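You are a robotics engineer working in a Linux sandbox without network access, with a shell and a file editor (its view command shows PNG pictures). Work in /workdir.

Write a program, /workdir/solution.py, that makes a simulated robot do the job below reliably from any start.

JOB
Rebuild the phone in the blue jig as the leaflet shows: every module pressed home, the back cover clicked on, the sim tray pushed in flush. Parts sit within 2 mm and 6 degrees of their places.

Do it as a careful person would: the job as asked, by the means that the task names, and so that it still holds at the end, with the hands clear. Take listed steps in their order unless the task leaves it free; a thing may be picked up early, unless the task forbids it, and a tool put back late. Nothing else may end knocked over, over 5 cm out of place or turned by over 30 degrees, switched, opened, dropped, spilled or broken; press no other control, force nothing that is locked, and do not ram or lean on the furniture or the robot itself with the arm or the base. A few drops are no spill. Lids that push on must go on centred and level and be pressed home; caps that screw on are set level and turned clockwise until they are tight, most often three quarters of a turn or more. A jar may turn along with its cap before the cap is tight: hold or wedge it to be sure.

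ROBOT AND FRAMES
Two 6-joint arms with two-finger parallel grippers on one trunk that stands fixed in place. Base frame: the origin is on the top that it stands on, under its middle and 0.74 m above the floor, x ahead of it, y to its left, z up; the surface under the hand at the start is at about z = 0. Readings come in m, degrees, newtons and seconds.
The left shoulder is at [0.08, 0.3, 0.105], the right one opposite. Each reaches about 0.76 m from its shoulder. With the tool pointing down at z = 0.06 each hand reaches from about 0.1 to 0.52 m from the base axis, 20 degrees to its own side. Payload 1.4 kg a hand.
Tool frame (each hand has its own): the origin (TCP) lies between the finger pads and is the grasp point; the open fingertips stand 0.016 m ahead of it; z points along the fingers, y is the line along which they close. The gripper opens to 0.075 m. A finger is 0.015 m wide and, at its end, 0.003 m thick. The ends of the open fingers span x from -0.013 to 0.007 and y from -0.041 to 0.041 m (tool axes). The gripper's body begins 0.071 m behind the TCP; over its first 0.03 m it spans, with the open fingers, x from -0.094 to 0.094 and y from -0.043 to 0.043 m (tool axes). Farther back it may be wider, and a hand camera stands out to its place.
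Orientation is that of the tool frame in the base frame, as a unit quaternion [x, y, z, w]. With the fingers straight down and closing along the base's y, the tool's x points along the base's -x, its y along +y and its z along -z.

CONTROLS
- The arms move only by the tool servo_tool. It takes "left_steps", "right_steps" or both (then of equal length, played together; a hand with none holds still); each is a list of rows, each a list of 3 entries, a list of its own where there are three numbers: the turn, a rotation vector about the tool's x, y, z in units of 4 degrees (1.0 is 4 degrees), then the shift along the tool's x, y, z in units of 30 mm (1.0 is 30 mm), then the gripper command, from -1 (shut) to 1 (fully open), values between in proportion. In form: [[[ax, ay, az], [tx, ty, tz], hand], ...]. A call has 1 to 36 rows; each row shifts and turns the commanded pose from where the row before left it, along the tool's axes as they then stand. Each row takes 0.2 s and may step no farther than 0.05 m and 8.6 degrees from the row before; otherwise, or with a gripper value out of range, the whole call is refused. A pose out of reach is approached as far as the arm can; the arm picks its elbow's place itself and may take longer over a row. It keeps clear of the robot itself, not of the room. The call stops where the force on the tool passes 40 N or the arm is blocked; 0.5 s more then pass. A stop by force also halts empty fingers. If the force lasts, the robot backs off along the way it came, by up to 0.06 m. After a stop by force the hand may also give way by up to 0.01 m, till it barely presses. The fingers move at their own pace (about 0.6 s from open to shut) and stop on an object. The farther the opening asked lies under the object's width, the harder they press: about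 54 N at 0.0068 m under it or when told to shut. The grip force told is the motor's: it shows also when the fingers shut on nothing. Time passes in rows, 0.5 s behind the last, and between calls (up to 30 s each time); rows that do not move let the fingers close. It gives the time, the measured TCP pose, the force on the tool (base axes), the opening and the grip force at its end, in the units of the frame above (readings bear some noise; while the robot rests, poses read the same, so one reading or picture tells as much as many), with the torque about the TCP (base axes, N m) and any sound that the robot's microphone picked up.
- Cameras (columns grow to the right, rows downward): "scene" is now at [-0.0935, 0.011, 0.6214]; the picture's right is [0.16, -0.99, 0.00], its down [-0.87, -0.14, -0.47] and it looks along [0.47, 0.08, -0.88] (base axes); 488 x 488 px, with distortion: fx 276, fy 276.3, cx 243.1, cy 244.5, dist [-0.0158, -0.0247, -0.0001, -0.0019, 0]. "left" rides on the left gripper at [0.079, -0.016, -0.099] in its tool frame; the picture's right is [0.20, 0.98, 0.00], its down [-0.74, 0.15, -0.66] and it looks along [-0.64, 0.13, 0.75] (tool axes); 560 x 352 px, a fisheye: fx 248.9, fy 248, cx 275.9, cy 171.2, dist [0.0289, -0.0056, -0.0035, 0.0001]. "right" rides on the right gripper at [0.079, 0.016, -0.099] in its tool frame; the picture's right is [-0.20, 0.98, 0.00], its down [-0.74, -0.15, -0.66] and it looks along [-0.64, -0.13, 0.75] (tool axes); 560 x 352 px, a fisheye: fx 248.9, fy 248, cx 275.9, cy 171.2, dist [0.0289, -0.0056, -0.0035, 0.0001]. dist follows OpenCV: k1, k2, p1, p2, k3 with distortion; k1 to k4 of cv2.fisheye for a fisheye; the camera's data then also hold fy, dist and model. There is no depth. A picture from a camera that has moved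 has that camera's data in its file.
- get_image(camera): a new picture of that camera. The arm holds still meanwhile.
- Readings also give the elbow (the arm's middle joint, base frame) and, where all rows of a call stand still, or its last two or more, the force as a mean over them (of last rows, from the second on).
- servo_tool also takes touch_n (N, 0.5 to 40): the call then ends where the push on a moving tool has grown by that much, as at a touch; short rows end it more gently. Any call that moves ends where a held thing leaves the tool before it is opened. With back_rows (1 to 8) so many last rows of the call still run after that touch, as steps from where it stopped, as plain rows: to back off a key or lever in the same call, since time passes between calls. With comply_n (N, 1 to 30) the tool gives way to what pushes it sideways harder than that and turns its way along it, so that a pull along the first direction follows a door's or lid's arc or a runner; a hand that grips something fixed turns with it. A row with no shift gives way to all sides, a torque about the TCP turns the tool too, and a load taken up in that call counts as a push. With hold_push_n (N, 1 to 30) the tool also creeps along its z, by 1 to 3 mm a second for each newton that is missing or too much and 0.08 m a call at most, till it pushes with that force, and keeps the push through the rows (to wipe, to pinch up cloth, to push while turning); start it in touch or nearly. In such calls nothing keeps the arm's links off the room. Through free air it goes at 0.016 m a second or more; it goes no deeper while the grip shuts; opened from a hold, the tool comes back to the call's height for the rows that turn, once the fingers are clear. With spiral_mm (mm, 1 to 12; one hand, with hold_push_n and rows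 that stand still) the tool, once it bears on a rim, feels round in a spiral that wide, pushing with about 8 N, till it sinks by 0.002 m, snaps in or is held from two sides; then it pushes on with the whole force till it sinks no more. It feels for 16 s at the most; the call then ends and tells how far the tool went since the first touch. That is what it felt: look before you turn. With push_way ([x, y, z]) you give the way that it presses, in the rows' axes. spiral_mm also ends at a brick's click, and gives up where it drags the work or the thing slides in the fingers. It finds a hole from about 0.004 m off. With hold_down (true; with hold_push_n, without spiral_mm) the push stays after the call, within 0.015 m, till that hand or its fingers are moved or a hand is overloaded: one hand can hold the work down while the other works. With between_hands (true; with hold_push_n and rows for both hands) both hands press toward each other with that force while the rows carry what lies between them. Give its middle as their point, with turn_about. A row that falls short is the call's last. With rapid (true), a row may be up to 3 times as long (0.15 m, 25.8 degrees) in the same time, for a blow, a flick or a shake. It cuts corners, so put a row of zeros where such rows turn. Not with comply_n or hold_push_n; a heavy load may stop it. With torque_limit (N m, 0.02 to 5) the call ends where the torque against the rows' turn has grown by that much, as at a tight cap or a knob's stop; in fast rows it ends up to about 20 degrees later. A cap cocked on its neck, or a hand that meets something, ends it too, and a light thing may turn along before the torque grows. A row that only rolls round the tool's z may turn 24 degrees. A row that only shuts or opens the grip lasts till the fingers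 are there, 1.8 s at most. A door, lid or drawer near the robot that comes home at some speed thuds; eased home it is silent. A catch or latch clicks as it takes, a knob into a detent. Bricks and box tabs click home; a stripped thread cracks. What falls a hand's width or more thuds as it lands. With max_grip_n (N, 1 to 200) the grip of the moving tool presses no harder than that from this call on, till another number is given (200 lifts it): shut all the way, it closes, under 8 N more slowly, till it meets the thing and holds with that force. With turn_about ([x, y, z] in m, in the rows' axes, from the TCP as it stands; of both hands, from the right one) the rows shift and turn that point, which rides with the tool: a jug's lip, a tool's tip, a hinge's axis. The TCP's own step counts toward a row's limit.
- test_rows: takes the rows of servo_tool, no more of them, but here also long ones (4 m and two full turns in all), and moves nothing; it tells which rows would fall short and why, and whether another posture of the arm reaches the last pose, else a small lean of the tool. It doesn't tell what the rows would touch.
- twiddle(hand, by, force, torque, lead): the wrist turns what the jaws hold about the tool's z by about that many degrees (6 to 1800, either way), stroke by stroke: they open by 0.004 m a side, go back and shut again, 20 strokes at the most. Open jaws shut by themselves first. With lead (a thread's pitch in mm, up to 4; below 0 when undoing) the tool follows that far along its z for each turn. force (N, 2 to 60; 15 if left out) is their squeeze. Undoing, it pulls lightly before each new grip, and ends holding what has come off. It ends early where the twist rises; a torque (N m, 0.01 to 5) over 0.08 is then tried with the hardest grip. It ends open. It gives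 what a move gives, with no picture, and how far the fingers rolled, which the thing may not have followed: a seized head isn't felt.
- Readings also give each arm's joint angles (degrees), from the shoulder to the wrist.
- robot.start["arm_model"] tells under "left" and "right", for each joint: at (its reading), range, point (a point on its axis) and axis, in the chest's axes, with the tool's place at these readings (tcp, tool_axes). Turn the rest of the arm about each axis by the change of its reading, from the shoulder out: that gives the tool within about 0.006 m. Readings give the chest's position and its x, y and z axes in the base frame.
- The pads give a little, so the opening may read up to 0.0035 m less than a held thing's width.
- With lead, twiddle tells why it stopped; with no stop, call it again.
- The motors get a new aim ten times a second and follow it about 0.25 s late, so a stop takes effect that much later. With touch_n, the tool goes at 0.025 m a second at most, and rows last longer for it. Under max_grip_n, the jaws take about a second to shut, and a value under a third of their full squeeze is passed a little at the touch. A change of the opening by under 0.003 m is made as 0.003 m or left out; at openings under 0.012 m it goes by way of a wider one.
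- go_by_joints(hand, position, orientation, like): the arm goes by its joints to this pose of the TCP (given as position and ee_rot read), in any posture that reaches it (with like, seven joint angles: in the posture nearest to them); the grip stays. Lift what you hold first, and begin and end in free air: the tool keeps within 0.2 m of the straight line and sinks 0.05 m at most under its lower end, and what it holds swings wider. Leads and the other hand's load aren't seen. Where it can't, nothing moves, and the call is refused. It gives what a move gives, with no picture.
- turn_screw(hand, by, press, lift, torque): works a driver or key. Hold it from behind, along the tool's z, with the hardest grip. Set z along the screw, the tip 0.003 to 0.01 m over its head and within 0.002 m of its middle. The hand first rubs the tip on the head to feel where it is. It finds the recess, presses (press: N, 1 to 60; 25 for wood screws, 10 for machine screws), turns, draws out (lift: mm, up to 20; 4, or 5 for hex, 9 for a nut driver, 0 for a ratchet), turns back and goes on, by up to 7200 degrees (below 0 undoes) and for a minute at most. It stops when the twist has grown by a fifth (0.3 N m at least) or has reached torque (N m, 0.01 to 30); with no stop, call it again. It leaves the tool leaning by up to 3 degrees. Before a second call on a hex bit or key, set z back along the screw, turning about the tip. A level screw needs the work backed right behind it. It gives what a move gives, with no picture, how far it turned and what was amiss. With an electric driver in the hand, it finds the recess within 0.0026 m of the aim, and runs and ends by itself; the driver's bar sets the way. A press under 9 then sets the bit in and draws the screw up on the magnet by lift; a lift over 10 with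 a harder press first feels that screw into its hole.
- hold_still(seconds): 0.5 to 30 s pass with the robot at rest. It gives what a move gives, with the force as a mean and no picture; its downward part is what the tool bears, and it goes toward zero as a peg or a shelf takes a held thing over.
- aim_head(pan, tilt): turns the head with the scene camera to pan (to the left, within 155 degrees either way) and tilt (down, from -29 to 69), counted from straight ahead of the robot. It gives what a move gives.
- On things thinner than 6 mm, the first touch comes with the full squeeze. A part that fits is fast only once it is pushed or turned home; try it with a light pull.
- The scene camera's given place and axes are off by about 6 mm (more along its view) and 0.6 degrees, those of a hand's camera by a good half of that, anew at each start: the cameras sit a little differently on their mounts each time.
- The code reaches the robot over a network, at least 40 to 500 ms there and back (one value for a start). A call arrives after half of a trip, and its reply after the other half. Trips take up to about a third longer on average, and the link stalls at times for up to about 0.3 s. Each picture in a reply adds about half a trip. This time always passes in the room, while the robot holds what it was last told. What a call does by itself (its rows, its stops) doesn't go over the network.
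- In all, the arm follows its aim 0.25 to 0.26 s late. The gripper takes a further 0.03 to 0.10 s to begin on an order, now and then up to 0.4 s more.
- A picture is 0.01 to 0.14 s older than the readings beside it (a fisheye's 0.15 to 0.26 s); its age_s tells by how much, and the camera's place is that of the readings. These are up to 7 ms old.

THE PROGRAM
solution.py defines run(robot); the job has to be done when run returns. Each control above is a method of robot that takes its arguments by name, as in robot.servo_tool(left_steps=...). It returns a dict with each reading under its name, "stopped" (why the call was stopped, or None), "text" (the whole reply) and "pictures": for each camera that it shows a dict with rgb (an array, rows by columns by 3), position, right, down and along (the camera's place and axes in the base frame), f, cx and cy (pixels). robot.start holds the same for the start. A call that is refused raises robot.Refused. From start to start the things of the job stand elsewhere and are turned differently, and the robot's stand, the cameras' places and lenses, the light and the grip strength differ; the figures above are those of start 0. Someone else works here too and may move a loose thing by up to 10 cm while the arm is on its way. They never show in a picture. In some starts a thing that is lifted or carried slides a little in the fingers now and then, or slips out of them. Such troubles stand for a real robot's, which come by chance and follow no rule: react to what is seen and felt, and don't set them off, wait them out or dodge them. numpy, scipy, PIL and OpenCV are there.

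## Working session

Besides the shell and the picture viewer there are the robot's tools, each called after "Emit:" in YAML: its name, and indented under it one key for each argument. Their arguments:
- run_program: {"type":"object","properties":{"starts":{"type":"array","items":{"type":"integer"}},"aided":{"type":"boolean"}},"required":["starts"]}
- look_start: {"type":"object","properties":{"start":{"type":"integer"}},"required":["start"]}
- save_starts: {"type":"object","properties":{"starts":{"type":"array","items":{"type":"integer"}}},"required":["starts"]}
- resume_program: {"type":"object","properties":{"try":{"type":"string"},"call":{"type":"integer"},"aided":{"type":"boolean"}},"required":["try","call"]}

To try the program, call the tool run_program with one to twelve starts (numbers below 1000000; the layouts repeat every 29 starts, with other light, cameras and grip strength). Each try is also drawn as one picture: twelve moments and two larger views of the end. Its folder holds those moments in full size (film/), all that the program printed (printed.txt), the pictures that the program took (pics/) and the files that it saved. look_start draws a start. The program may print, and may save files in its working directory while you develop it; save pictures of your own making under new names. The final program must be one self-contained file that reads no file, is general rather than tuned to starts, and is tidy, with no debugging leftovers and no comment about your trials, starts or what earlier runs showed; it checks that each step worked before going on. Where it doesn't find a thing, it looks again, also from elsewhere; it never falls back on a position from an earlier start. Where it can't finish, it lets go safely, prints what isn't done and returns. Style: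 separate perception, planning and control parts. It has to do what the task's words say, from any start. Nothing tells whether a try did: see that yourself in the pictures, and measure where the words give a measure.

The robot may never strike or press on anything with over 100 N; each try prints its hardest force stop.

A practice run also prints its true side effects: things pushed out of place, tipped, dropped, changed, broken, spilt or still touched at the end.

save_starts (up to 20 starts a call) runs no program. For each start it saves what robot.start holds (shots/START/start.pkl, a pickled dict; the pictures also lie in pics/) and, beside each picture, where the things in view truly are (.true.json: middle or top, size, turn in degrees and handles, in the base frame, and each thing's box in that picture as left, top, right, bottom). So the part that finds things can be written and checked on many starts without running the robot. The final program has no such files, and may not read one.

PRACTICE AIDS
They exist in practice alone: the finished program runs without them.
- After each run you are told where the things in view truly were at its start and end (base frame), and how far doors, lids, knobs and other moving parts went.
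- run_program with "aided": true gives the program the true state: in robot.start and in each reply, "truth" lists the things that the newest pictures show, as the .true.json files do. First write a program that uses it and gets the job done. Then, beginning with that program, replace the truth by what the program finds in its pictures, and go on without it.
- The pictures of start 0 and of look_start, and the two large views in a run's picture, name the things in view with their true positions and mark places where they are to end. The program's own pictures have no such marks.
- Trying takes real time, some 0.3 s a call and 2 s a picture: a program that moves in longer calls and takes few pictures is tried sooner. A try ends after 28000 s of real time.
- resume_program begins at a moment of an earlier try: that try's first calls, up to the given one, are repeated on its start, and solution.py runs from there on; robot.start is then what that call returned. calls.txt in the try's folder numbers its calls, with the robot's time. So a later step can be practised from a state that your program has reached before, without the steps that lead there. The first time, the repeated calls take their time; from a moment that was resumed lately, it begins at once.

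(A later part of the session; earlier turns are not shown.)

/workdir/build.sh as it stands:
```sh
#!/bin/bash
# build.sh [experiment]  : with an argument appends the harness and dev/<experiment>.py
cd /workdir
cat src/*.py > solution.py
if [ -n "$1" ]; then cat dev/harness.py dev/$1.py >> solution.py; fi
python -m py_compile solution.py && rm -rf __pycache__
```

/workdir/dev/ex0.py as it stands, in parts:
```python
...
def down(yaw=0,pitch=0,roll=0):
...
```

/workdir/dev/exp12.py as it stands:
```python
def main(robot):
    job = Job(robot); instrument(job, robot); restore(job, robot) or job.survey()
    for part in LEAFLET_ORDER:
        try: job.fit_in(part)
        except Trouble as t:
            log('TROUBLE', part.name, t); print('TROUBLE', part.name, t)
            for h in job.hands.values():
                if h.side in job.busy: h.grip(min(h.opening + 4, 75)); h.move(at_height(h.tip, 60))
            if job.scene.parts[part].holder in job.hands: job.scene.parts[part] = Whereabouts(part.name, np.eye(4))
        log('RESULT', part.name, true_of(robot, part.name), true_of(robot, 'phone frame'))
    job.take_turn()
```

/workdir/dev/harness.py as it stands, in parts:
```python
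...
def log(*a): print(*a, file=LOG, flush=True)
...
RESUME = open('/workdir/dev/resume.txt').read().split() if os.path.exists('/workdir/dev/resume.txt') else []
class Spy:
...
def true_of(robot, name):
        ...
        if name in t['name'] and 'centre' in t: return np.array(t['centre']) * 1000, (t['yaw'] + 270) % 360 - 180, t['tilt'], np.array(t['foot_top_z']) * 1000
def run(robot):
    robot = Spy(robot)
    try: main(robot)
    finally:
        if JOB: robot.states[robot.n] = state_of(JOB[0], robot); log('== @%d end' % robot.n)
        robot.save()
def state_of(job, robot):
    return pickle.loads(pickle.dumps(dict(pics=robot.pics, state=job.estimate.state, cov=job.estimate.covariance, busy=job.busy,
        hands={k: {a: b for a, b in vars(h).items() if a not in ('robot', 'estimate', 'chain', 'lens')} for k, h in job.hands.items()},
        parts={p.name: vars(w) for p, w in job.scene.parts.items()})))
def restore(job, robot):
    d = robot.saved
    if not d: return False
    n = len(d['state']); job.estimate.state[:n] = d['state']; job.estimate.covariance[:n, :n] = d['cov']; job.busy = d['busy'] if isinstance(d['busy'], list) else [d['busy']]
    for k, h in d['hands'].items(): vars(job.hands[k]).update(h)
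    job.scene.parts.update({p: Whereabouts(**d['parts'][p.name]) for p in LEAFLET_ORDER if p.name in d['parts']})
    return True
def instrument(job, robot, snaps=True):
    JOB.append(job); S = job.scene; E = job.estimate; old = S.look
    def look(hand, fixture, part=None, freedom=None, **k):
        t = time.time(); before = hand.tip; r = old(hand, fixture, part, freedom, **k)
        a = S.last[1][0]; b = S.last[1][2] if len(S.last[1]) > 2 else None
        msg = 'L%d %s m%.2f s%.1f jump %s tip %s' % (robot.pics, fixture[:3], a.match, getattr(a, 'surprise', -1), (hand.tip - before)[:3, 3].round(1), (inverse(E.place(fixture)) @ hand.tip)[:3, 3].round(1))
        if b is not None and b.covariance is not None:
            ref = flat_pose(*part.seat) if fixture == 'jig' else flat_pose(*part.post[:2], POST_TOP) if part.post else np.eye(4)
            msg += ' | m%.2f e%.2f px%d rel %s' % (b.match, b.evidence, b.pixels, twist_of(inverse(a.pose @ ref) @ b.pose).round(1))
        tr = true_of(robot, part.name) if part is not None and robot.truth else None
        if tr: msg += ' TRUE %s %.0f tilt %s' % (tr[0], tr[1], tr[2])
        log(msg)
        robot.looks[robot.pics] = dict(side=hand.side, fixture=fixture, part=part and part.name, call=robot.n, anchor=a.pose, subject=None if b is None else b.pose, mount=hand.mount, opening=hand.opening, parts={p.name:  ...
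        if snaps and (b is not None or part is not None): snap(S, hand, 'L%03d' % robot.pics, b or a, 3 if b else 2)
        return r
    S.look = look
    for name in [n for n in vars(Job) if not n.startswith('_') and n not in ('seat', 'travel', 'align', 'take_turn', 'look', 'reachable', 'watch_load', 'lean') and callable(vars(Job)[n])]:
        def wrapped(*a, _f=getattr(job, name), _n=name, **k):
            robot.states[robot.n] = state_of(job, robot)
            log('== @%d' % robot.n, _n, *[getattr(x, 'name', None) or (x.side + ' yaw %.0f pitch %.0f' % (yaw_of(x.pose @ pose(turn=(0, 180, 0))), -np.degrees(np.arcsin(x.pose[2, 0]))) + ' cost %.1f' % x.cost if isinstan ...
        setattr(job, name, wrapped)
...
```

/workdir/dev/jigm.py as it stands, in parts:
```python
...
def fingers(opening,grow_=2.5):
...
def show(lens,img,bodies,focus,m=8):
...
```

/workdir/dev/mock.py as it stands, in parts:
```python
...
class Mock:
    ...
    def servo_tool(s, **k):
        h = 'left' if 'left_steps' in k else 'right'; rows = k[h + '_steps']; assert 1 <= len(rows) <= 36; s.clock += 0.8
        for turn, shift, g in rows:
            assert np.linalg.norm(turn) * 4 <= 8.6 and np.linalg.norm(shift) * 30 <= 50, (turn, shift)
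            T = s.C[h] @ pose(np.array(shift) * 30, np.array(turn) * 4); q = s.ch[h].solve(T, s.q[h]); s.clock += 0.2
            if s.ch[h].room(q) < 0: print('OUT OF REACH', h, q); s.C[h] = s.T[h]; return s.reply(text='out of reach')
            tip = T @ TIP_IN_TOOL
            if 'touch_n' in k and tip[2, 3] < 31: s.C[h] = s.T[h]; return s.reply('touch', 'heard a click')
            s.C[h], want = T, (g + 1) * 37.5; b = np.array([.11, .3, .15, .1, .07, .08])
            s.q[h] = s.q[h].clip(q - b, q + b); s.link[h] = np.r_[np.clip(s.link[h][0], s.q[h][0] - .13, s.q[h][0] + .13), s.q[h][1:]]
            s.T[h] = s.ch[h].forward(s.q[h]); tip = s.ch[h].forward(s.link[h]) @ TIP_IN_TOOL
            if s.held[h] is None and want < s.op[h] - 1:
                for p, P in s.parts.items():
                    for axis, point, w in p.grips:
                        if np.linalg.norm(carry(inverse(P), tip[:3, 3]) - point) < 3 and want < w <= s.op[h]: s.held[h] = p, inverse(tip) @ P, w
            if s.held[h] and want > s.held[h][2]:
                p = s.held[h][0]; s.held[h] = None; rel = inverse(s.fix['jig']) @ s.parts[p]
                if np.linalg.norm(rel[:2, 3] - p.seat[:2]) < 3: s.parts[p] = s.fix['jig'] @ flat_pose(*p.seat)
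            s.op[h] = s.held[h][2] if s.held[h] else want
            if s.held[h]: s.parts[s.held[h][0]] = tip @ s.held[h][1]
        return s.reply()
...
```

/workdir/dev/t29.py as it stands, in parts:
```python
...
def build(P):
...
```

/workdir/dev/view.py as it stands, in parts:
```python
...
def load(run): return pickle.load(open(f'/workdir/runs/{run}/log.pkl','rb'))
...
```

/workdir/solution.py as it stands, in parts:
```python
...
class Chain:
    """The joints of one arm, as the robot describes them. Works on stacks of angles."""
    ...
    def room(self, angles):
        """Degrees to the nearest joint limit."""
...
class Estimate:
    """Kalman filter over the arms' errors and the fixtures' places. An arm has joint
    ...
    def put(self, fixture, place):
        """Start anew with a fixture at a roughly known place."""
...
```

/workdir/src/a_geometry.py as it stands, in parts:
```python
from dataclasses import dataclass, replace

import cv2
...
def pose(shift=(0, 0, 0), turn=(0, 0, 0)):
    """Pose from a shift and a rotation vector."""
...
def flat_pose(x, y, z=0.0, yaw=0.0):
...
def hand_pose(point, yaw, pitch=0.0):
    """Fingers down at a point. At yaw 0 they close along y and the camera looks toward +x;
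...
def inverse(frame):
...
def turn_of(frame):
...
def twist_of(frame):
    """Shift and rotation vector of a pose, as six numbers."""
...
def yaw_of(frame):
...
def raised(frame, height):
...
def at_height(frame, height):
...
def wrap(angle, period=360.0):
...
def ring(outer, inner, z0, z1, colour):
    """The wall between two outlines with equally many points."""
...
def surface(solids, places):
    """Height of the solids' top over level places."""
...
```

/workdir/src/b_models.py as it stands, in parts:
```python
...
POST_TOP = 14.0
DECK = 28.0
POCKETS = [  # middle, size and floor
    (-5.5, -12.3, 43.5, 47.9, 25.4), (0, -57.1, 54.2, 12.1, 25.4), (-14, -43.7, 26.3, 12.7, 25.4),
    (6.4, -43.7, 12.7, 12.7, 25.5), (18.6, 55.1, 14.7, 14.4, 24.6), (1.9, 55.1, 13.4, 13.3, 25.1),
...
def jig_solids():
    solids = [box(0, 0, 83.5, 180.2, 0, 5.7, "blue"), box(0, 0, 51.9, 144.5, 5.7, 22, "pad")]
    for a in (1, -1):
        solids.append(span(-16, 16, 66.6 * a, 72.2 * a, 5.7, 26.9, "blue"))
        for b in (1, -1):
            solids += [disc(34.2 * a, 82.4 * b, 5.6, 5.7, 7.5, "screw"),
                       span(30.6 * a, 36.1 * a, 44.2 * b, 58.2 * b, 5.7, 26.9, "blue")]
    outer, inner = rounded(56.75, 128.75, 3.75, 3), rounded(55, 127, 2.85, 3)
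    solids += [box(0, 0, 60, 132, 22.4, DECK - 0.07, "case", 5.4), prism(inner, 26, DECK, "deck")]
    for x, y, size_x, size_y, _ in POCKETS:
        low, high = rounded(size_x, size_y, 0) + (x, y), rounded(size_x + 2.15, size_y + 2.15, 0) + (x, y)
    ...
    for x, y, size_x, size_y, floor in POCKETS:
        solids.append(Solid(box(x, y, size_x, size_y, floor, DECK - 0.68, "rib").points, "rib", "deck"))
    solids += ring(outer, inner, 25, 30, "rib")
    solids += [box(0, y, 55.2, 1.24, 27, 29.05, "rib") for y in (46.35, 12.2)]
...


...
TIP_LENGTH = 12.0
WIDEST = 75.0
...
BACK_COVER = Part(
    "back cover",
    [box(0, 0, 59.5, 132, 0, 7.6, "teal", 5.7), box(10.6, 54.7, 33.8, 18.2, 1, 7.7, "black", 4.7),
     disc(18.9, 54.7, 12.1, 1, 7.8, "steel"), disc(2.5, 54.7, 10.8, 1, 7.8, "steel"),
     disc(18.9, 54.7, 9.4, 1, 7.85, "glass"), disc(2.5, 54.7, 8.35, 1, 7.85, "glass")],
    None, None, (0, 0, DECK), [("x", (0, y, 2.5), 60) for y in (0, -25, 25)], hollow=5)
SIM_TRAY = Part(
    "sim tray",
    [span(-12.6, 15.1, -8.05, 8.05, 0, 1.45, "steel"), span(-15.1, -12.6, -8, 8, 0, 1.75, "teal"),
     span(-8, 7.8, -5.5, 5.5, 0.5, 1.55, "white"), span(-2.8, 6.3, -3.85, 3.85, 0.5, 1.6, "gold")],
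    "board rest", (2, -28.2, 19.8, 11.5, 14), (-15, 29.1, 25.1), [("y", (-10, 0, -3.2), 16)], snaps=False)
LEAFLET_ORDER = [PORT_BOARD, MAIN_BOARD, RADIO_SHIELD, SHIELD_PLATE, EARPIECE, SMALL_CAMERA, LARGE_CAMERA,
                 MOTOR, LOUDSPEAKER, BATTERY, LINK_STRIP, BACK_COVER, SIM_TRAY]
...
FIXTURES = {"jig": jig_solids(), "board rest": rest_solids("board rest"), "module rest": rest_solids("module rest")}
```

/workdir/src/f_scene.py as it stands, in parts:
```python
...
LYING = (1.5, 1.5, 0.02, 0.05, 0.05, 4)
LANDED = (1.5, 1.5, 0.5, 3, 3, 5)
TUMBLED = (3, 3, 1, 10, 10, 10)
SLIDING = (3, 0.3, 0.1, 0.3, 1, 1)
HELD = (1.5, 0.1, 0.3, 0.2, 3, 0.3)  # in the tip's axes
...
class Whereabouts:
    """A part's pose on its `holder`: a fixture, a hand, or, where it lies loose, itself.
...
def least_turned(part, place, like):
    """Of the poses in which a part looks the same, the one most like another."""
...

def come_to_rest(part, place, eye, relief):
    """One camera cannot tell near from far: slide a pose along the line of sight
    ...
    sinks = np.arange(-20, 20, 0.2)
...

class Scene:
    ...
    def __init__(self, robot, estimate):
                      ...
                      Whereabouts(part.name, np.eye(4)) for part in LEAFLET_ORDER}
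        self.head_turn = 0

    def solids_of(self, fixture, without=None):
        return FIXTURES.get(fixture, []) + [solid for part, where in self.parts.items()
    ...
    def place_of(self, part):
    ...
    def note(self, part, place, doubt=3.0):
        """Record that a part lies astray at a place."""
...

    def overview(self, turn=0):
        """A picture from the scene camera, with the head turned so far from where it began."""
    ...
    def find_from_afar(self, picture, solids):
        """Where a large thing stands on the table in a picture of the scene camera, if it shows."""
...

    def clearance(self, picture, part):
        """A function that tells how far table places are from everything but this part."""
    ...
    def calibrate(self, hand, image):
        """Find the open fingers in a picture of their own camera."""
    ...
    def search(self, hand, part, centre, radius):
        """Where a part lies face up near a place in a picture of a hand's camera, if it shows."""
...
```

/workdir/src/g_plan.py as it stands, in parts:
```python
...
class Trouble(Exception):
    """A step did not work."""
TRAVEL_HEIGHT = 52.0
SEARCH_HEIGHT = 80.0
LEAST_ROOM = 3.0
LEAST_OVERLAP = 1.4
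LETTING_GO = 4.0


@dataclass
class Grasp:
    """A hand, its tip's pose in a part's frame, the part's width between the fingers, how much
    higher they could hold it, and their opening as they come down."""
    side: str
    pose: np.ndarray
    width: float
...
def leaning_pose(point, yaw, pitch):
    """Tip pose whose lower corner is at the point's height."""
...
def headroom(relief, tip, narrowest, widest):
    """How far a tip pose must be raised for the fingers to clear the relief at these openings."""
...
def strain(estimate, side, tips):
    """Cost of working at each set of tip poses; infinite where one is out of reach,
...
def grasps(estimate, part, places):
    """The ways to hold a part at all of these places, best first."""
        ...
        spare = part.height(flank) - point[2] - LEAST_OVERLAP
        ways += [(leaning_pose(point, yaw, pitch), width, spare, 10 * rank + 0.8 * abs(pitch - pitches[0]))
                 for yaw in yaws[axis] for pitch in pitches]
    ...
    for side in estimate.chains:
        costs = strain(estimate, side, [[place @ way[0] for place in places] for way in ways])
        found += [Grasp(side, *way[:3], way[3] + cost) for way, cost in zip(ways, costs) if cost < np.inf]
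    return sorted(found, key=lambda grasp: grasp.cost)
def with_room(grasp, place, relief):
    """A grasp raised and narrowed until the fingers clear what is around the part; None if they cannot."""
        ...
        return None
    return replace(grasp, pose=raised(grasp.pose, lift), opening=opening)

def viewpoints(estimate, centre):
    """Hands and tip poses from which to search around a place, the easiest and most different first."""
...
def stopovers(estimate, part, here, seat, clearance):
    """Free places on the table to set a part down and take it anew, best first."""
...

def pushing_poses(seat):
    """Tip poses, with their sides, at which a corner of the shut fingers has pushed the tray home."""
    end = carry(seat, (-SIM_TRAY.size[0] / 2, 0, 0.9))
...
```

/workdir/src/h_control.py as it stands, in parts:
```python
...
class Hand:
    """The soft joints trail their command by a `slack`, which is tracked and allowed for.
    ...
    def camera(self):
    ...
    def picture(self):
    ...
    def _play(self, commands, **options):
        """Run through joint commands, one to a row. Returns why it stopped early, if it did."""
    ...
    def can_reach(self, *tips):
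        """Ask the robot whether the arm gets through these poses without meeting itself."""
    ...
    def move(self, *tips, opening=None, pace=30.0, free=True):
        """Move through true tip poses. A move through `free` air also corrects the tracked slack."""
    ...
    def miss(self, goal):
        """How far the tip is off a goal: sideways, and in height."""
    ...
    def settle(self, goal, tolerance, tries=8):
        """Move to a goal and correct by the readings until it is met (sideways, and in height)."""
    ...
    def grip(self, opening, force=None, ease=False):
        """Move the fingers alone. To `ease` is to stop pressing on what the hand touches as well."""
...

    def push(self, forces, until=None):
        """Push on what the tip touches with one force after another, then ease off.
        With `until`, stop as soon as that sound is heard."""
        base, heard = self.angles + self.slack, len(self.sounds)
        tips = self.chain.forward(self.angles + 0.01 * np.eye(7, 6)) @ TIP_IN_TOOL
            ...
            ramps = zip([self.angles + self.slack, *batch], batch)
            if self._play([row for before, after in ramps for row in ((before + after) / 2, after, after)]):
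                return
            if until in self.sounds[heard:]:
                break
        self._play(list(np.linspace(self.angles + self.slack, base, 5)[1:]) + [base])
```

```bash
cd /workdir && cat > src/i_job.py <<'EOF'


# ----------------------------------------------------------------------------
# Control: the steps of the job.
# ----------------------------------------------------------------------------

ATTEMPTS = 6
GRIP_FORCE = 15.0
PROUD = 1.2  # how high a part that snaps in rests until it is pressed
SNAPPING = np.outer((9, 15, 21, 27, 33), (0, 0, -1))
SEATING = np.outer((10, 20), (0, 0, -1))
RUBBING = np.array([(0, 0, -6), (0, -6, -6), (6, 0, -6), (-6, 0, -6), (0, 6, -6), (0, 0, -6)])


class Job:
    def __init__(self, robot):
        start = robot.start
        self.robot = robot
        self.estimate = Estimate({side: Chain(start["arm_model"][side], start["chest position"]) for side in ("left", "right")})
        self.scene = Scene(robot, self.estimate)
        self.hands = {side: Hand(robot, side, self.estimate) for side in self.estimate.chains}
        self.busy = list(self.hands)
        self.grasp = None
        self.misses = Counter()

    # Getting about

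    def seat(self, part):
        return self.estimate.place("jig") @ flat_pose(*part.seat)

    def take_turn(self, side=None):
        """Clear the other hand, or both, out of the way."""
        for other in self.busy:
            if other != side:
                self.travel(self.hands[other], PARKING[other])
        self.busy = [side] if side else []
        return self.hands.get(side)

    def travel(self, hand, goal, opening=None):
        """Up, over and down to a goal."""
        if hand.tip[2, 3] < TRAVEL_HEIGHT - 12:
            hand.move(at_height(hand.tip, TRAVEL_HEIGHT), pace=10)
        route = [at_height(tip, TRAVEL_HEIGHT) for tip in (hand.tip, goal) if tip[2, 3] < TRAVEL_HEIGHT - 3]
        hand.move(*route, goal, opening=opening)

    def align(self, hand, goal, look, tolerance, tries=4):
        """Move and look in turns until the hand is at a goal, which the looks may shift."""
        for _ in range(tries):
            hand.settle(goal(), np.multiply(tolerance, 0.8))
            look()
            if np.less(hand.miss(goal()), tolerance).all():
                return True
        return False

    def reachable(self, side, tips):
        """Whether a hand can come down to all of these poses, with some room to spare."""
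        hand, route = self.take_turn(side), []
        for tip in tips:
            inward = hand.chain.points[0] - tip[:3, 3]
            above = at_height(tip, max(TRAVEL_HEIGHT, tip[2, 3]))
            route += [above, pose((*(6 * inward[:2] / np.linalg.norm(inward[:2])), -3)) @ tip, above]
        return hand.can_reach(*route)

    # Looking

    def begin(self):
        pictures = self.robot.start["pictures"]
        for side, hand in self.hands.items():
            if not self.scene.calibrate(hand, pictures[side]["rgb"].astype(np.float32)):
                self.travel(self.take_turn(side), PARKING[side], WIDEST)
                if not self.scene.calibrate(hand, hand.picture()):
                    raise Trouble(f"the {side} camera does not show its fingers")
        self.survey(pictures["scene"])

    def survey(self, picture=None):
        """Find the large things on the table, if need be with the hands away and the head turned."""
        missing = [*FIXTURES, BACK_COVER.name] if self.scene.parts[BACK_COVER].holder == BACK_COVER.name else [*FIXTURES]
        if picture is not None:
            missing = self.scene.survey(picture, missing)
        for turn in (0, 20, -20):
            if missing:
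                self.take_turn()
                missing = self.scene.survey(self.scene.overview(turn), missing)
        for name in FIXTURES:
            if name in missing:
                raise Trouble(f"the {name} is nowhere to be seen")

    def look(self, hand, fixture, part=None, freedom=None):
        """Make sure of a fixture. Returns a part's pose on its holder, or None if it does not show there."""
        for _ in range(2):
            sighting = self.scene.look(hand, fixture, part, freedom)
            if sighting.fixture:
                return sighting.part
        raise Trouble(f"the {fixture} is not where it was")

    def watch_part(self, hand, part):
        """See that a part lies where it is thought to, and follow it if it has shifted."""
        where = self.scene.parts[part]
        seen = self.look(hand, where.holder, part, TUMBLED if where.astray else LYING)
        if seen is None:
            raise Trouble(f"the {part.name} is not where it was")
        self.scene.follow(part, seen, hand.camera[:3, 3])

    def watch_load(self, hand, part):
        """Look at the jig, and follow the part if two looks agree that it has slid in the fingers."""
        where = self.scene.parts[part]
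        for _ in range(2):
            seen = self.look(hand, "jig", part, abs(np.kron(np.eye(2), where.pose[:3, :3].T)) @ HELD)
            if seen is not None: log("drift", (seen - where.pose)[:3, 3], turn_of(seen @ inverse(where.pose)))  # dev
            if seen is None or alike(part, seen, where.pose, 1.6, 5):
                return
        log("ADOPT")
        where.pose = seen

    def find(self, part, centre):
        """Search around a place for a part, from one side after another."""
        for side, tip in viewpoints(self.estimate, centre):
            if self.reachable(side, [tip]):
                self.travel(self.hands[side], tip, WIDEST)
                place = self.scene.search(self.hands[side], part, centre, SEARCH_RADIUS)
                if place is not None:
                    return self.scene.note(part, place)
        raise Trouble(f"the {part.name} is nowhere to be seen")

    # Taking and setting down

    def choose(self, part, places):
        """The best grasp with which a hand can take a part at the first place and bring it to the others."""
        relief = self.scene.relief(part)
        ways = sorted(grasps(self.estimate, part, places), key=lambda way: way.cost + 7 * self.misses[part, way.kind])
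        for grasp in islice(filter(None, (with_room(way, places[0], relief) for way in ways)), 14):
            if self.reachable(grasp.side, [place @ grasp.pose for place in places]):
                return grasp
        return None

    def pick(self, part, grasp):
        hand = self.take_turn(grasp.side)

        def goal():
            return self.scene.place_of(part) @ grasp.pose

        def look():
            self.watch_part(hand, part)

        self.travel(hand, at_height(goal(), TRAVEL_HEIGHT), grasp.opening)
        look()
        hand.move(raised(goal(), part.size[2] - grasp.pose[2, 3] + 6))
        look()
        self.align(hand, goal, look, (0.9, 0.6))
        if grasp.spare < 1:
            hand.move(raised(goal(), -2), pace=2, free=False)
        self.grasp = grasp
        if not hand.close_on(grasp.width, GRIP_FORCE):
            self.misses[part, grasp.kind] += 1
            hand.grip(grasp.opening)
            raise Trouble(f"the fingers missed the {part.name}")
        off = twist_of(inverse(goal()) @ hand.tip) * (1, 0, grasp.spare >= 1, 0, 1, 0)
        log("held off", off)
        self.scene.parts[part] = Whereabouts(hand.side, inverse(grasp.pose @ pose(off[:3], off[3:])))
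        hand.move(raised(hand.tip, 12), pace=6)

    def set_down(self, part, place):
        """Lay the held part down at a place."""
        hand, held = self.hands[self.grasp.side], self.scene.parts[part].pose
        self.travel(hand, raised(place, 8) @ inverse(held))
        hand.move(raised(place, -2) @ inverse(held), pace=2, free=False)
        self.scene.note(part, at_height(hand.tip @ held, place[2, 3]))
        hand.grip(self.grasp.opening, ease=True)
        hand.move(raised(hand.tip, 20), pace=8)

    def fetch(self, part):
        """Take a part so that it can be put in, by way of a stopover if the wrist cannot turn that far."""
        for _ in range(3):
            here, seat = self.scene.place_of(part), self.seat(part)
            if part is SIM_TRAY:
                seat = seat @ pose((-part.size[0] - 10, 0, 0))
            grasp = self.choose(part, [here, seat])
            if grasp:
                return self.pick(part, grasp)
            self.take_turn()
            clearance = self.scene.clearance(self.scene.overview(), part)
            for place in stopovers(self.estimate, part, here, seat, clearance)[:8]:
                grasp = self.choose(part, [place, seat]) and self.choose(part, [here, place])
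                if grasp:
                    self.pick(part, grasp)
                    self.set_down(part, place)
                    break
            else:
                break
        raise Trouble(f"no hand can take the {part.name} where it lies")

    # Building in

    def lay_in(self, part):
        """Let the held part go just over its seat, as low as the opening fingers have room."""
        hand, where, width = self.take_turn(self.grasp.side), self.scene.parts[part], self.grasp.width

        def goal(height):
            return raised(self.seat(part), height) @ inverse(where.pose)

        def look():
            self.watch_load(hand, part)

        def drop():
            return max(headroom(self.scene.relief(part), goal(0), width, width + LETTING_GO) + 1.5, PROUD * part.snaps) + 0.35

        self.travel(hand, at_height(goal(0), TRAVEL_HEIGHT - 5))
        look()
        hover = max(drop() + 1.5, RIM + 3 - part.seat[2])
        hand.move(goal(hover + 2))
        self.align(hand, lambda: goal(hover), look, (0.9, 1.6), 2)
        height = drop()
        log("drop", height, "hover", hover)
        if not any(self.align(hand, lambda: goal(height), look, tolerance) for tolerance in ((0.5, 0.85), (0.9, 1.1))):
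            raise Trouble(f"the {part.name} does not come to rest over its seat")
        log("release", hand.tip[:3, 3] - goal(height)[:3, 3])
        hand.grip(width + LETTING_GO)
        self.scene.parts[part] = Whereabouts("jig", raised(flat_pose(*part.seat), PROUD * part.snaps))
        hand.move(raised(hand.tip, 12), pace=6)
        seen = self.look(hand, "jig", part, LANDED)
        if seen is not None and not alike(part, seen, self.scene.parts[part].pose, 3, 15):
            raise Trouble(f"the {part.name} has landed beside its seat")

    def press(self, part, grasp):
        """Press a part home with the shut fingers. Rubbing it to and fro takes it off a pocket's edge.
        It is home when it snaps; without a snap, when it is felt and seen to lie in its seat."""
        hand, seated = self.take_turn(grasp.side), flat_pose(*part.seat)
        self.scene.parts[part] = Whereabouts("jig", seated)
        tip = pressing_pose(seated @ grasp.pose, part.seat, self.scene.solids_of("jig"))

        def goal(height):
            return raised(self.estimate.place("jig") @ tip, height)

        if hand.miss(goal(0))[0] > 15:
            self.travel(hand, goal(15))
        hand.move(goal(8), opening=0)
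        if hand.opening > 2:
            hand.grip(0)
        self.align(hand, lambda: goal(4.5), lambda: self.look(hand, "jig"), (0.9, 1.5))
        hand.move(goal(-2), pace=3, free=False)
        log("touch", (hand.tip - goal(0))[:3, 3])
        for attempt in range(3):
            if attempt or not part.snaps:
                hand.push(RUBBING @ self.estimate.place("jig")[:3, :3].T)
            snapped = hand.push(SNAPPING if part.snaps else SEATING, until="snap")
            height = hand.tip[2, 3] - goal(0)[2, 3]
            log("after", (hand.tip - goal(0))[:3, 3], snapped)
            if snapped or height < (-1.5 if part.snaps else 1.1):
                break
        hand.move(raised(hand.tip, 15), pace=8)
        hand.grip(grasp.opening); self.look(hand, "jig", part, LANDED)  # dev
        if not snapped:
            hand.grip(grasp.opening)
            seen = self.look(hand, "jig", part, LANDED)
            in_place = not part.snaps if seen is None else alike(part, seen, seated, 2, 8)
            if not (in_place and -1.5 < height < 1.1):
                raise Trouble(f"the {part.name} does not go home")

    def insert(self, part):
        """Put the held tray's inner end into its slot. It is aimed high, since a blocked end slides down."""
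        hand, where = self.take_turn(self.grasp.side), self.scene.parts[part]

        def goal(out, height):
            return self.seat(part) @ pose((-part.size[0] - out, 0, height)) @ inverse(where.pose)

        def look():
            self.watch_load(hand, part)

        self.travel(hand, goal(14, 2))
        look()
        for height in (0.8, 1.8, 0.2, 2.5):
            self.align(hand, lambda: goal(5, height), look, (0.5, 0.6))
            for out in (2, -1, -4, -7):
                hand.move(goal(out, height), pace=2, free=False)
                log("insert", out, (hand.tip - goal(out, 0))[:3, 3])
            if np.less(hand.miss(goal(-7, 0)), (2.5, 2.2)).all():
                break
        else:
            hand.move(goal(14, 2), pace=6)
            raise Trouble(f"the {part.name} does not go into its slot")
        hand.move(goal(-12, 0), pace=2, free=False)
        self.scene.parts[part] = Whereabouts("jig", flat_pose(*part.seat) @ pose((12 - part.size[0], 0, 0)))
        hand.grip(self.grasp.width + LETTING_GO)
        hand.move(pose(-24 * self.seat(part)[:3, 0]) @ hand.tip, pace=6)
        if self.look(hand, "jig", part, SLIDING) is None:
            raise Trouble(f"the {part.name} has not stayed in its slot")

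    def push_flush(self, part):
        """Push the tray in with a corner of the shut fingers, until they reach the phone's side."""
        def goal(out):
            return self.estimate.place("jig") @ pose((-out, 0, 0)) @ tip

        for tip, side in product(pushing_poses(flat_pose(*part.seat)), sorted(self.hands, key=lambda side: side not in self.busy)):
            if strain(self.estimate, side, [[goal(26), goal(0)]])[0] < np.inf and self.reachable(side, [goal(26)]):
                break
        else:
            raise Trouble(f"no hand can push the {part.name}")
        hand = self.hands[side]
        if hand.miss(goal(26))[0] < 30:
            hand.move(goal(26), opening=0)
        else:
            self.travel(hand, goal(26), 0)
        for forces in ((5, 10), (10, 20)):
            self.align(hand, lambda: goal(23), lambda: self.look(hand, "jig"), (1, 1))
            for out in (17, 11, 5, -2):
                hand.move(goal(out), pace=2, free=False)
            inward = self.seat(part)[:3, 0]
            hand.push(np.outer(forces, inward))
            short = (goal(0) - hand.tip)[:3, 3] @ inward
            log("pushed", (hand.tip - goal(0))[:3, 3], short)
            hand.move(goal(23), pace=6)
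            if abs(short) < 1.3:
                self.scene.parts[part] = Whereabouts("jig", flat_pose(*part.seat))
                hand.grip(45); self.look(hand, "jig", part, SLIDING)  # dev
                return
        raise Trouble(f"the {part.name} does not go in flush")

    def build_in(self, part):
        """Do whatever is left to do for a part, from where it is now."""
        def on_its_seat():
            where, shift = self.scene.parts[part], np.array([20, 2.5]) if part is SIM_TRAY else 2.5
            return where.holder == "jig" and (abs(where.pose[:2, 3] - part.seat[:2]) < shift).all() and \
                abs(wrap(yaw_of(where.pose), part.symmetry)) < 8 and where.pose[2, 3] > part.seat[2] - 3

        if self.scene.parts[part].holder not in self.hands and not on_its_seat():
            self.fetch(part)
        if self.scene.parts[part].holder in self.hands:
            (self.insert if part is SIM_TRAY else self.lay_in)(part)
        if part is SIM_TRAY:
            self.push_flush(part)
        else:
            self.press(part, self.grasp)

    def recover(self, part):
        """After a mishap, find out anew where the part and everything else is."""
        hand = self.hands.get(self.scene.parts[part].holder)
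        if hand and not hand.close_on(self.grasp.width, GRIP_FORCE):
            self.scene.note(part, flat_pose(*hand.tip[:2, 3]))
            hand.grip(self.grasp.width + LETTING_GO)
            hand = None
        self.survey()
        if hand is None:
            self.find(part, self.scene.place_of(part)[:3, 3])

    def fit_in(self, part):
        for attempt in range(ATTEMPTS):
            try:
                if attempt:
                    self.recover(part)
                return self.build_in(part)
            except (Trouble, self.robot.Refused) as trouble:
                print(f"Trouble with the {part.name}: {trouble}")
                log("TROUBLE", part.name, trouble)
        raise Trouble(f"the {part.name} is still not in after {ATTEMPTS} attempts")

    def mend(self, parts):
        """Press the parts that snap in once more, if one has been heard to pop out."""
        if any("pop" in hand.sounds for hand in self.hands.values()):
            for hand in self.hands.values():
                hand.sounds.clear()
            for part in parts:
                if part.snaps:
                    self.press(part, grasps(self.estimate, part, [self.seat(part)])[0])

    def retire(self):
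        """Put back what is still in a hand, and take the hands away."""
        for part, where in list(self.scene.parts.items()):
            if where.holder in self.hands:
                self.set_down(part, self.taken_from)
        self.take_turn()


def run(robot):
    job, done = Job(robot), []
    try:
        job.begin()
        for part in LEAFLET_ORDER:
            job.fit_in(part)
            done.append(part)
            job.mend(done)
    except (Trouble, robot.Refused) as trouble:
        print(f"Stopped, because {trouble}.")
        print("Not built in:", ", ".join(part.name for part in LEAFLET_ORDER[len(done):]))
    finally:
        job.retire()
EOF
python - <<'EOF'
import re
def sub(path, a, b, n=1):
    s=open(path).read(); assert a in s, (path, a); open(path,'w').write(s.replace(a,b,n))
sub('src/a_geometry.py', "from dataclasses import dataclass, replace\n", "from collections import Counter\nfrom dataclasses import dataclass, replace\nfrom itertools import islice, product\n")
sub('src/b_models.py', "DECK = 28.0\n", "DECK = 28.0\nRIM = 30.0\n")
sub('src/b_models.py', "ring(outer, inner, 25, 30, ", "ring(outer, inner, 25, RIM, ")
sub('src/f_scene.py', '''def come_to_rest(''', '''def alike(part, place, other, shift, turn):
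    """Whether two poses of a part differ by less than a shift and a turn."""
    apart = twist_of(inverse(other) @ least_turned(part, place, other))
    return np.linalg.norm(apart[:3]) < shift and np.linalg.norm(apart[3:]) < turn


def come_to_rest(''')
sub('src/f_scene.py', "        self.head_turn = 0\n", "        self.head_turn = 0\n        self.from_afar = {}\n")
sub('src/f_scene.py', '''    def overview(self''', '''    def follow(self, part, seen, eye):
        """Take in a measured pose of a part on its holder. A part on its post is held to be
        exactly in place unless it is clearly not."""
        where = self.parts[part]
        if where.astray and where.holder in FIXTURES:
            holder = self.estimate.place(where.holder)
            seen = inverse(holder) @ come_to_rest(part, holder @ seen, eye, self.relief(part))
        if where.astray or not alike(part, seen, where.pose, 1.2, 7):
            where.pose = least_turned(part, seen, where.pose)

    def overview(self''')
sub('src/f_scene.py', '''    def clearance(self''', '''    def survey(self, picture, names):
        """Look for large things in a picture of the scene camera, and start anew with those
        that have moved since the last time. Returns the ones that do not show."""
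        missing = []
        for name in names:
            place, before = self.find_from_afar(picture, self.solids_of(name)), self.from_afar.pop(name, None)
            if place is None:
                missing.append(name)
                continue
            if before is None or (abs(twist_of(inverse(before) @ place)) > (4, 4, 9, 9, 9, 2)).any():
                self.estimate.put(name, place)
            self.from_afar[name] = place
        return missing

    def clearance(self''')
sub('src/g_plan.py', "SEARCH_HEIGHT = 80.0\n", "SEARCH_HEIGHT = 80.0\nSEARCH_RADIUS = 130.0\n")
sub('src/g_plan.py', "LETTING_GO = 4.0\n", 'LETTING_GO = 4.0\nPARKING = {"left": hand_pose((230, 350, 110), 0), "right": hand_pose((230, -350, 110), 0)}\n')
sub('src/g_plan.py', '''    """A hand, its tip's pose in a part's frame, the part's width between the fingers, how much
    higher they could hold it, and their opening as they come down."""
    side: str
''', '''    """A hand, which of a part's grips it uses, its tip's pose in the part's frame, the part's width
    between the fingers, how much higher they could hold it, and their opening as they come down."""
    side: str
    kind: int
''')
sub('src/g_plan.py', "ways += [(leaning_pose(point, yaw, pitch), width,", "ways += [(rank, leaning_pose(point, yaw, pitch), width,")
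sub('src/g_plan.py', "[[place @ way[0] for place", "[[place @ way[1] for place")
sub('src/g_plan.py', "Grasp(side, *way[:3], way[3] + cost)", "Grasp(side, *way[:4], way[4] + cost)")
sub('src/g_plan.py', "pose=raised(grasp.pose, lift), opening=opening)", "pose=raised(grasp.pose, lift), spare=grasp.spare - lift, opening=opening)")
sub('src/g_plan.py', '''def pushing_poses(seat):
    """Tip poses, with their sides, at''', '''def pressing_pose(tip, point, solids):
    """A tip pose, moved so that the lowest spot of the shut fingers bears on the solids over a point."""
    spot = (*point[:2], surface(solids, np.array([point[:2]], float))[0])
    corner = 0.4 * TIP_LENGTH * np.sign(tip[2, 0].round(1)) * tip[:3, 0]
    return pose(spot + corner - tip[:3, 3]) @ tip


def pushing_poses(seat):
    """Tip poses at''')
sub('src/h_control.py', '''    def push(self, forces, until=None):
        """Push on what the tip touches with one force after another, then ease off.
        With `until`, stop as soon as that sound is heard."""
''', '''    def close_on(self, width, force):
        """Shut the fingers. Returns whether they hold something of this width, which the pads narrow a little."""
        self.grip(0, force)
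        return abs(self.opening - width + 0.7) < 1.5

    def push(self, forces, until=None):
        """Push on what the tip touches with one force after another, then ease off.
        With `until`, stop as soon as that sound is heard, and return whether it was."""
''')
sub('src/h_control.py', '''            if self._play([row for before, after in ramps for row in ((before + after) / 2, after, after)]):
                return
            if until in self.sounds[heard:]:
                break
        self._play(list(np.linspace(self.angles + self.slack, base, 5)[1:]) + [base])
''', '''            stopped = self._play([row for before, after in ramps for row in ((before + after) / 2, after, after)])
            if stopped or until in self.sounds[heard:]:
                break
        if not stopped:
            self._play(list(np.linspace(self.angles + self.slack, base, 5)[1:]) + [base])
        return until in self.sounds[heard:]
''')
sub('src/i_job.py', "        self.grasp = grasp\n", "        self.grasp, self.taken_from = grasp, self.scene.place_of(part)\n")
sub('src/i_job.py', "        self.grasp = None\n", "        self.grasp = self.taken_from = None\n")
# harness
sub('dev/harness.py', "getattr(a, 'surprise', -1)", "getattr(E, 'surprise', -1)")
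sub('dev/harness.py', "busy=job.busy,", "busy=job.busy, grasp=job.grasp and vars(job.grasp), taken_from=job.taken_from, afar=job.scene.from_afar, head=job.scene.head_turn,")
sub('dev/harness.py', "    for k, h in d['hands']", "    if d.get('grasp'): job.grasp = Grasp(**d['grasp'])\n    job.taken_from = d.get('taken_from'); job.scene.from_afar = d.get('afar', {}); job.scene.head_turn = d.get('head', 0)\n    for k, h in d['hands']")
sub('dev/harness.py', "'watch_load', 'lean')", "'watch_load', 'watch_part', 'mend', 'build_in')")
sub('dev/harness.py', "def run(robot):\n    robot = Spy(robot)", "real_run = run\ndef run(robot):\n    robot = Spy(robot)")
open('dev/exp12.py','w').write('''def main(robot):
    job = Job(robot); instrument(job, robot); restored = restore(job, robot)
    first = LEAFLET_ORDER.index(next(p for p in LEAFLET_ORDER if p.name.startswith(RESUME[2].replace('_', ' ')))) if len(RESUME) > 2 else 0
    last = LEAFLET_ORDER.index(next(p for p in LEAFLET_ORDER if p.name.startswith(RESUME[3].replace('_', ' ')))) if len(RESUME) > 3 else 12
    try:
        restored or job.begin()
        for i, part in list(enumerate(LEAFLET_ORDER))[first:last + 1]:
            job.fit_in(part)
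            job.mend(LEAFLET_ORDER[:i + 1])
            log('RESULT', part.name, true_of(robot, part.name), true_of(robot, 'phone frame'))
    except (Trouble, robot.Refused) as t:
        log('STOPPED', t); print('STOPPED', t)
    job.retire()
''')
open('build.sh','w').write('''#!/bin/bash
# build.sh [experiment]  : with an argument appends the harness and dev/<experiment>.py; without, strips the dev lines
cd /workdir
if [ -n "$1" ]; then cat src/*.py dev/harness.py dev/$1.py > solution.py
else cat src/*.py | grep -vE '^ *log\\(|# dev$' > solution.py; fi
python -m py_compile solution.py && rm -rf __pycache__
''')
EOF
cat dev/core.py; ./build.sh exp12 && OMP_NUM_THREADS=1 timeout 550 python dev/mock.py 3; grep -E "^(==|TROUBLE|STOP|drop|ADOPT|after|pushed)" /tmp/mock/log.txt | cut -c1-150 | head -120
```

```text
import sys,os,glob,time
sys.path.insert(0,'/workdir/dev')
from view import *
import numpy as np
np.set_printoptions(suppress=True,linewidth=200,precision=2)
for f in sorted(glob.glob('/workdir/src/*.py')): exec(compile(open(f).read(),f,'exec'))
def campose(pic):
    T=np.eye(4); R=np.c_[pic['right'],pic['down'],pic['along']]
    T[:3,:3]=Rotation.from_matrix(R).as_matrix(); T[:3,3]=np.array(pic['position'])*1000
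    return T
def ortho(lens,img,T,xr,yr,z,k=8):
    # T: cam<-body ; picture with +X up and +Y left
    X,Y=np.meshgrid(np.arange(xr[1],xr[0],-1/k),np.arange(yr[1],yr[0],-1/k),indexing='ij')
    uv=lens.project(carry(T,np.stack([X,Y,np.full_like(X,z)],-1))).astype(np.float32)
    return cv2.remap(img,uv[...,0],uv[...,1],cv2.INTER_CUBIC)
def grid(im,xr,yr,k,step=10,alpha=0.35):
    im=np.ascontiguousarray(np.clip(im,0,255).astype(np.uint8)); o=im.copy()
    for x in range(int(np.ceil(xr[0]/step))*step,int(xr[1])+1,step):
        r=int(round((xr[1]-x)*k)); cv2.line(o,(0,r),(im.shape[1],r),(255,255,0),1); cv2.putText(im,str(x),(2,r-2),0,0.45,(255,0,0),1)
    for y in range(int(np.ceil(yr[0]/step))*step,int(yr[1])+1,step):
        c=int(round((yr[1]-y)*k)); cv2.line(o,(c,0),(c,im.shape[0]),(255,255,0),1); cv2.putText(im,str(y),(c+2,im.shape[0]-4),0,0.45,(255,0,0),1)
    return cv2.addWeighted(im,1-alpha,o,alpha,0)
Trouble with the radio shield: the fingers missed the radio shield
Trouble with the shield plate: the fingers missed the shield plate
Trouble with the shield plate: the fingers missed the shield plate
Trouble with the shield plate: the fingers missed the shield plate
Trouble with the shield plate: the fingers missed the shield plate
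Trouble with the shield plate: the fingers missed the shield plate
Trouble with the shield plate: the fingers missed the shield plate
STOPPED the shield plate is still not in after 6 attempts
== @0 begin wall 1
== @0 survey  wall 2
== @0 fit_in port board wall 6
== @0 fetch port board wall 6
== @0 choose port board  wall 6
== @2 pick port board right yaw 0 pitch 0 cost 0.4 wall 6
== @10 lay_in port board wall 7
drop 7.850934892098673 hover 9.350973809740873
== @21 press port board right yaw 0 pitch 0 cost 0.4 wall 9
after [-1.24 -0.95 -6.81] True
== @30 fit_in main board wall 10
== @30 fetch main board wall 10
== @30 choose main board  wall 10
== @33 pick main board left yaw 0 pitch 0 cost 0.3 wall 10
== @41 lay_in main board wall 11
drop 4.1109623154059225 hover 5.610992700121335
== @52 press main board left yaw 0 pitch 0 cost 0.3 wall 14
after [-1.03  1.16 -6.81] True
== @61 fit_in radio shield wall 15
== @61 fetch radio shield wall 15
== @61 choose radio shield  wall 15
== @62 pick radio shield left yaw 0 pitch 0 cost 0.6 wall 15
TROUBLE radio shield the fingers missed the radio shield
== @71 recover radio shield wall 16
== @71 survey wall 16
== @74 find radio shield  wall 19
== @77 fetch radio shield wall 22
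== @77 choose radio shield  wall 22
== @78 pick radio shield left yaw -90 pitch -5 cost 17.8 wall 23
== @86 lay_in radio shield wall 24
drop 4.045242181626788 hover 5.545482324884345
== @97 press radio shield left yaw -90 pitch -5 cost 17.8 wall 25
after [-1.02  1.08 -6.78] True
== @106 fit_in shield plate wall 26
== @106 fetch shield plate wall 26
== @106 choose shield plate  wall 26
== @107 pick shield plate left yaw 0 pitch 0 cost 0.0 wall 26
TROUBLE shield plate the fingers missed the shield plate
== @115 recover shield plate wall 27
== @115 survey wall 27
== @118 find shield plate  wall 30
== @124 fetch shield plate wall 39
== @124 choose shield plate  wall 39
== @126 pick shield plate right yaw 0 pitch 0 cost 10.7 wall 39
TROUBLE shield plate the fingers missed the shield plate
== @134 recover shield plate wall 41
== @134 survey wall 41
== @137 find shield plate  wall 44
== @143 fetch shield plate wall 54
== @143 choose shield plate  wall 54
== @145 pick shield plate right yaw 0 pitch 0 cost 10.7 wall 54
TROUBLE shield plate the fingers missed the shield plate
== @153 recover shield plate wall 55
== @153 survey wall 55
== @156 find shield plate  wall 59
== @162 fetch shield plate wall 68
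== @162 choose shield plate  wall 68
== @164 pick shield plate right yaw 0 pitch 0 cost 10.8 wall 68
TROUBLE shield plate the fingers missed the shield plate
== @172 recover shield plate wall 70
== @172 survey wall 70
== @175 find shield plate  wall 73
== @181 fetch shield plate wall 82
== @181 choose shield plate  wall 82
== @183 pick shield plate right yaw 0 pitch 0 cost 10.7 wall 83
TROUBLE shield plate the fingers missed the shield plate
== @191 recover shield plate wall 84
== @191 survey wall 84
== @194 find shield plate  wall 88
== @200 fetch shield plate wall 97
== @200 choose shield plate  wall 97
== @202 pick shield plate right yaw 0 pitch 0 cost 10.9 wall 97
TROUBLE shield plate the fingers missed the shield plate
STOPPED the shield plate is still not in after 6 attempts
== @210 retire wall 98
== @212 end
```

```bash
cd /workdir && python - <<'EOF'
s=open('dev/mock.py').read()
s=s.replace("< 3 and want < w <= s.op[h]:", "< 3 and want < w <= s.op[h] and abs(tip[:3, 1] @ P[:3, 'xy'.index(axis)]) > 0.9:")
open('dev/mock.py','w').write(s)
EOF
OMP_NUM_THREADS=1 timeout 550 python dev/mock.py 3; grep -E "^(== @[0-9]+ (pick|find|set|end)|TROUBLE|STOP|drop|ADOPT|pushed)" /tmp/mock/log.txt | cut -c1-150 | head -120
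```

```text
Trouble with the sim tray: the sim tray does not go in flush
Trouble with the sim tray: no hand can take the sim tray where it lies
Trouble with the sim tray: no hand can take the sim tray where it lies
Trouble with the sim tray: no hand can take the sim tray where it lies
Trouble with the sim tray: the sim tray is not where it was
Trouble with the sim tray: no hand can take the sim tray where it lies
STOPPED the sim tray is still not in after 6 attempts
== @2 pick port board right yaw 0 pitch 0 cost 0.4 wall 6
drop 7.853747530509585 hover 9.353749248002254
== @33 pick main board left yaw 0 pitch 0 cost 0.3 wall 11
drop 4.097217098382794 hover 5.597210812088774
== @62 pick radio shield left yaw 0 pitch 0 cost 0.6 wall 16
drop 1.9610146596894311 hover 3.5
== @92 pick shield plate left yaw 0 pitch 0 cost 0.0 wall 19
drop 1.9487728573823397 hover 3.5
== @121 pick earpiece left yaw 0 pitch 0 cost 0.0 wall 23
drop 3.6613033035082787 hover 7.800000000000001
== @152 pick small camera left yaw 0 pitch 0 cost 0.0 wall 26
drop 4.740514513161449 hover 7.899999999999999
== @182 pick large camera left yaw 0 pitch 0 cost 0.2 wall 29
drop 7.2279000631784545 hover 8.727808797958113
== @212 pick vibration motor right yaw 0 pitch 0 cost 1.1 wall 32
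drop 3.378548580087513 hover 7.5
== @243 pick loudspeaker right yaw 0 pitch 0 cost 0.3 wall 36
drop 2.9513539774628392 hover 7.600000000000001
== @273 pick battery right yaw 90 pitch 0 cost 2.3 wall 39
drop 3.662567018888782 hover 7.600000000000001
== @304 pick link strip right yaw 90 pitch 0 cost 3.1 wall 44
drop 5.607040763498558 hover 7.106884912012022
== @334 pick back cover right yaw 90 pitch 0 cost 3.2 wall 47
drop 1.5499999999999998 hover 5.0
== @365 pick sim tray left yaw 0 pitch 30 cost 0.0 wall 53
pushed [ 5.26 -0.54  1.89] -5.258376821245105
pushed [ 5.25 -0.52  1.87] -5.248944680574137
TROUBLE sim tray the sim tray does not go in flush
== @408 find sim tray  wall 59
TROUBLE sim tray no hand can take the sim tray where it lies
== @414 find sim tray  wall 69
TROUBLE sim tray no hand can take the sim tray where it lies
== @420 find sim tray  wall 79
TROUBLE sim tray no hand can take the sim tray where it lies
== @426 find sim tray  wall 89
== @437 pick sim tray left yaw 0 pitch 30 cost 0.0 wall 102
TROUBLE sim tray the sim tray is not where it was
== @441 find sim tray  wall 106
TROUBLE sim tray no hand can take the sim tray where it lies
STOPPED the sim tray is still not in after 6 attempts
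== @453 end
```

```bash
cd /workdir && cat > dev/t38.py <<'EOF'
import json,glob,numpy as np
own=('phone','jig','rest','board','shield','camera','motor','speaker','battery','strip','cover','tray','earpiece')
for n in range(20):
    f=[g for g in glob.glob(f'/workdir/shots/{n}/pics/*scene*.true.json')][0]
    d=json.load(open(f)); things=d if isinstance(d,list) else d.get('things',d.get('truth'))
    out=[]
    for t in things:
        if 'centre' not in t or any(o in t['name'] for o in own): continue
        c=np.array(t['centre'])*1000
        out.append('%s(%d,%d) %s top%d'%(t['name'][:14],c[0],c[1],'x'.join('%d'%(1000*v) for v in t['size'][:2]),t['foot_top_z'][1]*1000))
    print(n,'; '.join(out))
EOF
python dev/t38.py
```

```text
0 thumb nut(378,440) 22x22 top30; thumb nut(318,440) 22x22 top30; beeper(262,444) 14x14 top22
1 thumb nut(418,390) 22x22 top30; beeper(362,394) 14x14 top22
2 thumb nut(418,390) 22x22 top30; beeper(362,394) 14x14 top22
3 thumb nut(418,390) 22x22 top30; beeper(362,394) 14x14 top22
4 thumb nut(368,340) 22x22 top30; thumb nut(428,340) 22x22 top30; beeper(312,344) 14x14 top22
5 thumb nut(418,440) 22x22 top30; beeper(362,444) 14x14 top22
6 thumb nut(368,390) 22x22 top30; thumb nut(428,390) 22x22 top30; beeper(312,394) 14x14 top22
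7 thumb nut(418,490) 22x22 top30
8 thumb nut(418,390) 22x22 top30; beeper(362,394) 14x14 top22
9 thumb nut(418,440) 22x22 top30; beeper(362,444) 14x14 top22
10 thumb nut(418,390) 22x22 top30; beeper(362,394) 14x14 top22
11 thumb nut(418,490) 22x22 top30
12 thumb nut(418,390) 22x22 top30; beeper(362,394) 14x14 top22
13 thumb nut(418,390) 22x22 top30; beeper(362,394) 14x14 top22
14 thumb nut(418,290) 22x22 top30; hard disk(360,370) 10x70 top106; beeper(362,294) 14x14 top22
15 thumb nut(418,340) 22x22 top30; beeper(362,344) 14x14 top22
16 thumb nut(428,440) 22x22 top30; thumb nut(368,440) 22x22 top30; beeper(312,444) 14x14 top22
17 thumb nut(368,490) 22x22 top30; thumb nut(428,490) 22x22 top30
18 thumb nut(418,390) 22x22 top30; beeper(362,394) 14x14 top22
19 thumb nut(378,390) 22x22 top30; thumb nut(318,390) 22x22 top30; beeper(262,394) 14x14 top22
```

```bash
cd /workdir && python - <<'EOF'
import cv2,glob,numpy as np,json
ims=[]
for n in (14,4):
    f=glob.glob(f'shots/{n}/pics/*scene.png')[0]; ims.append(cv2.resize(cv2.imread(f),None,fx=1.7,fy=1.7,interpolation=cv2.INTER_CUBIC))
cv2.imwrite('pics/a.png',np.hstack(ims))
d=json.load(open(glob.glob('shots/14/pics/*scene*.true.json')[0])); things=d if isinstance(d,list) else d.get('things',d.get('truth'))
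for t in things:
    if 'centre' in t and t['centre'][1]>0.25: print(t['name'],t['centre'],t['size'],t['foot_top_z'],t['yaw'])
EOF
```

```text
thumb nut [0.418, 0.29, 0.015] [0.022, 0.022, 0.03] [0.0, 0.03] 90.0
hard disk [0.36, 0.37, 0.056] [0.01, 0.07, 0.1] [0.006, 0.106] 0.0
beeper [0.362, 0.294, 0.014] [0.014, 0.014, 0.016] [0.006, 0.022] -90.0
```

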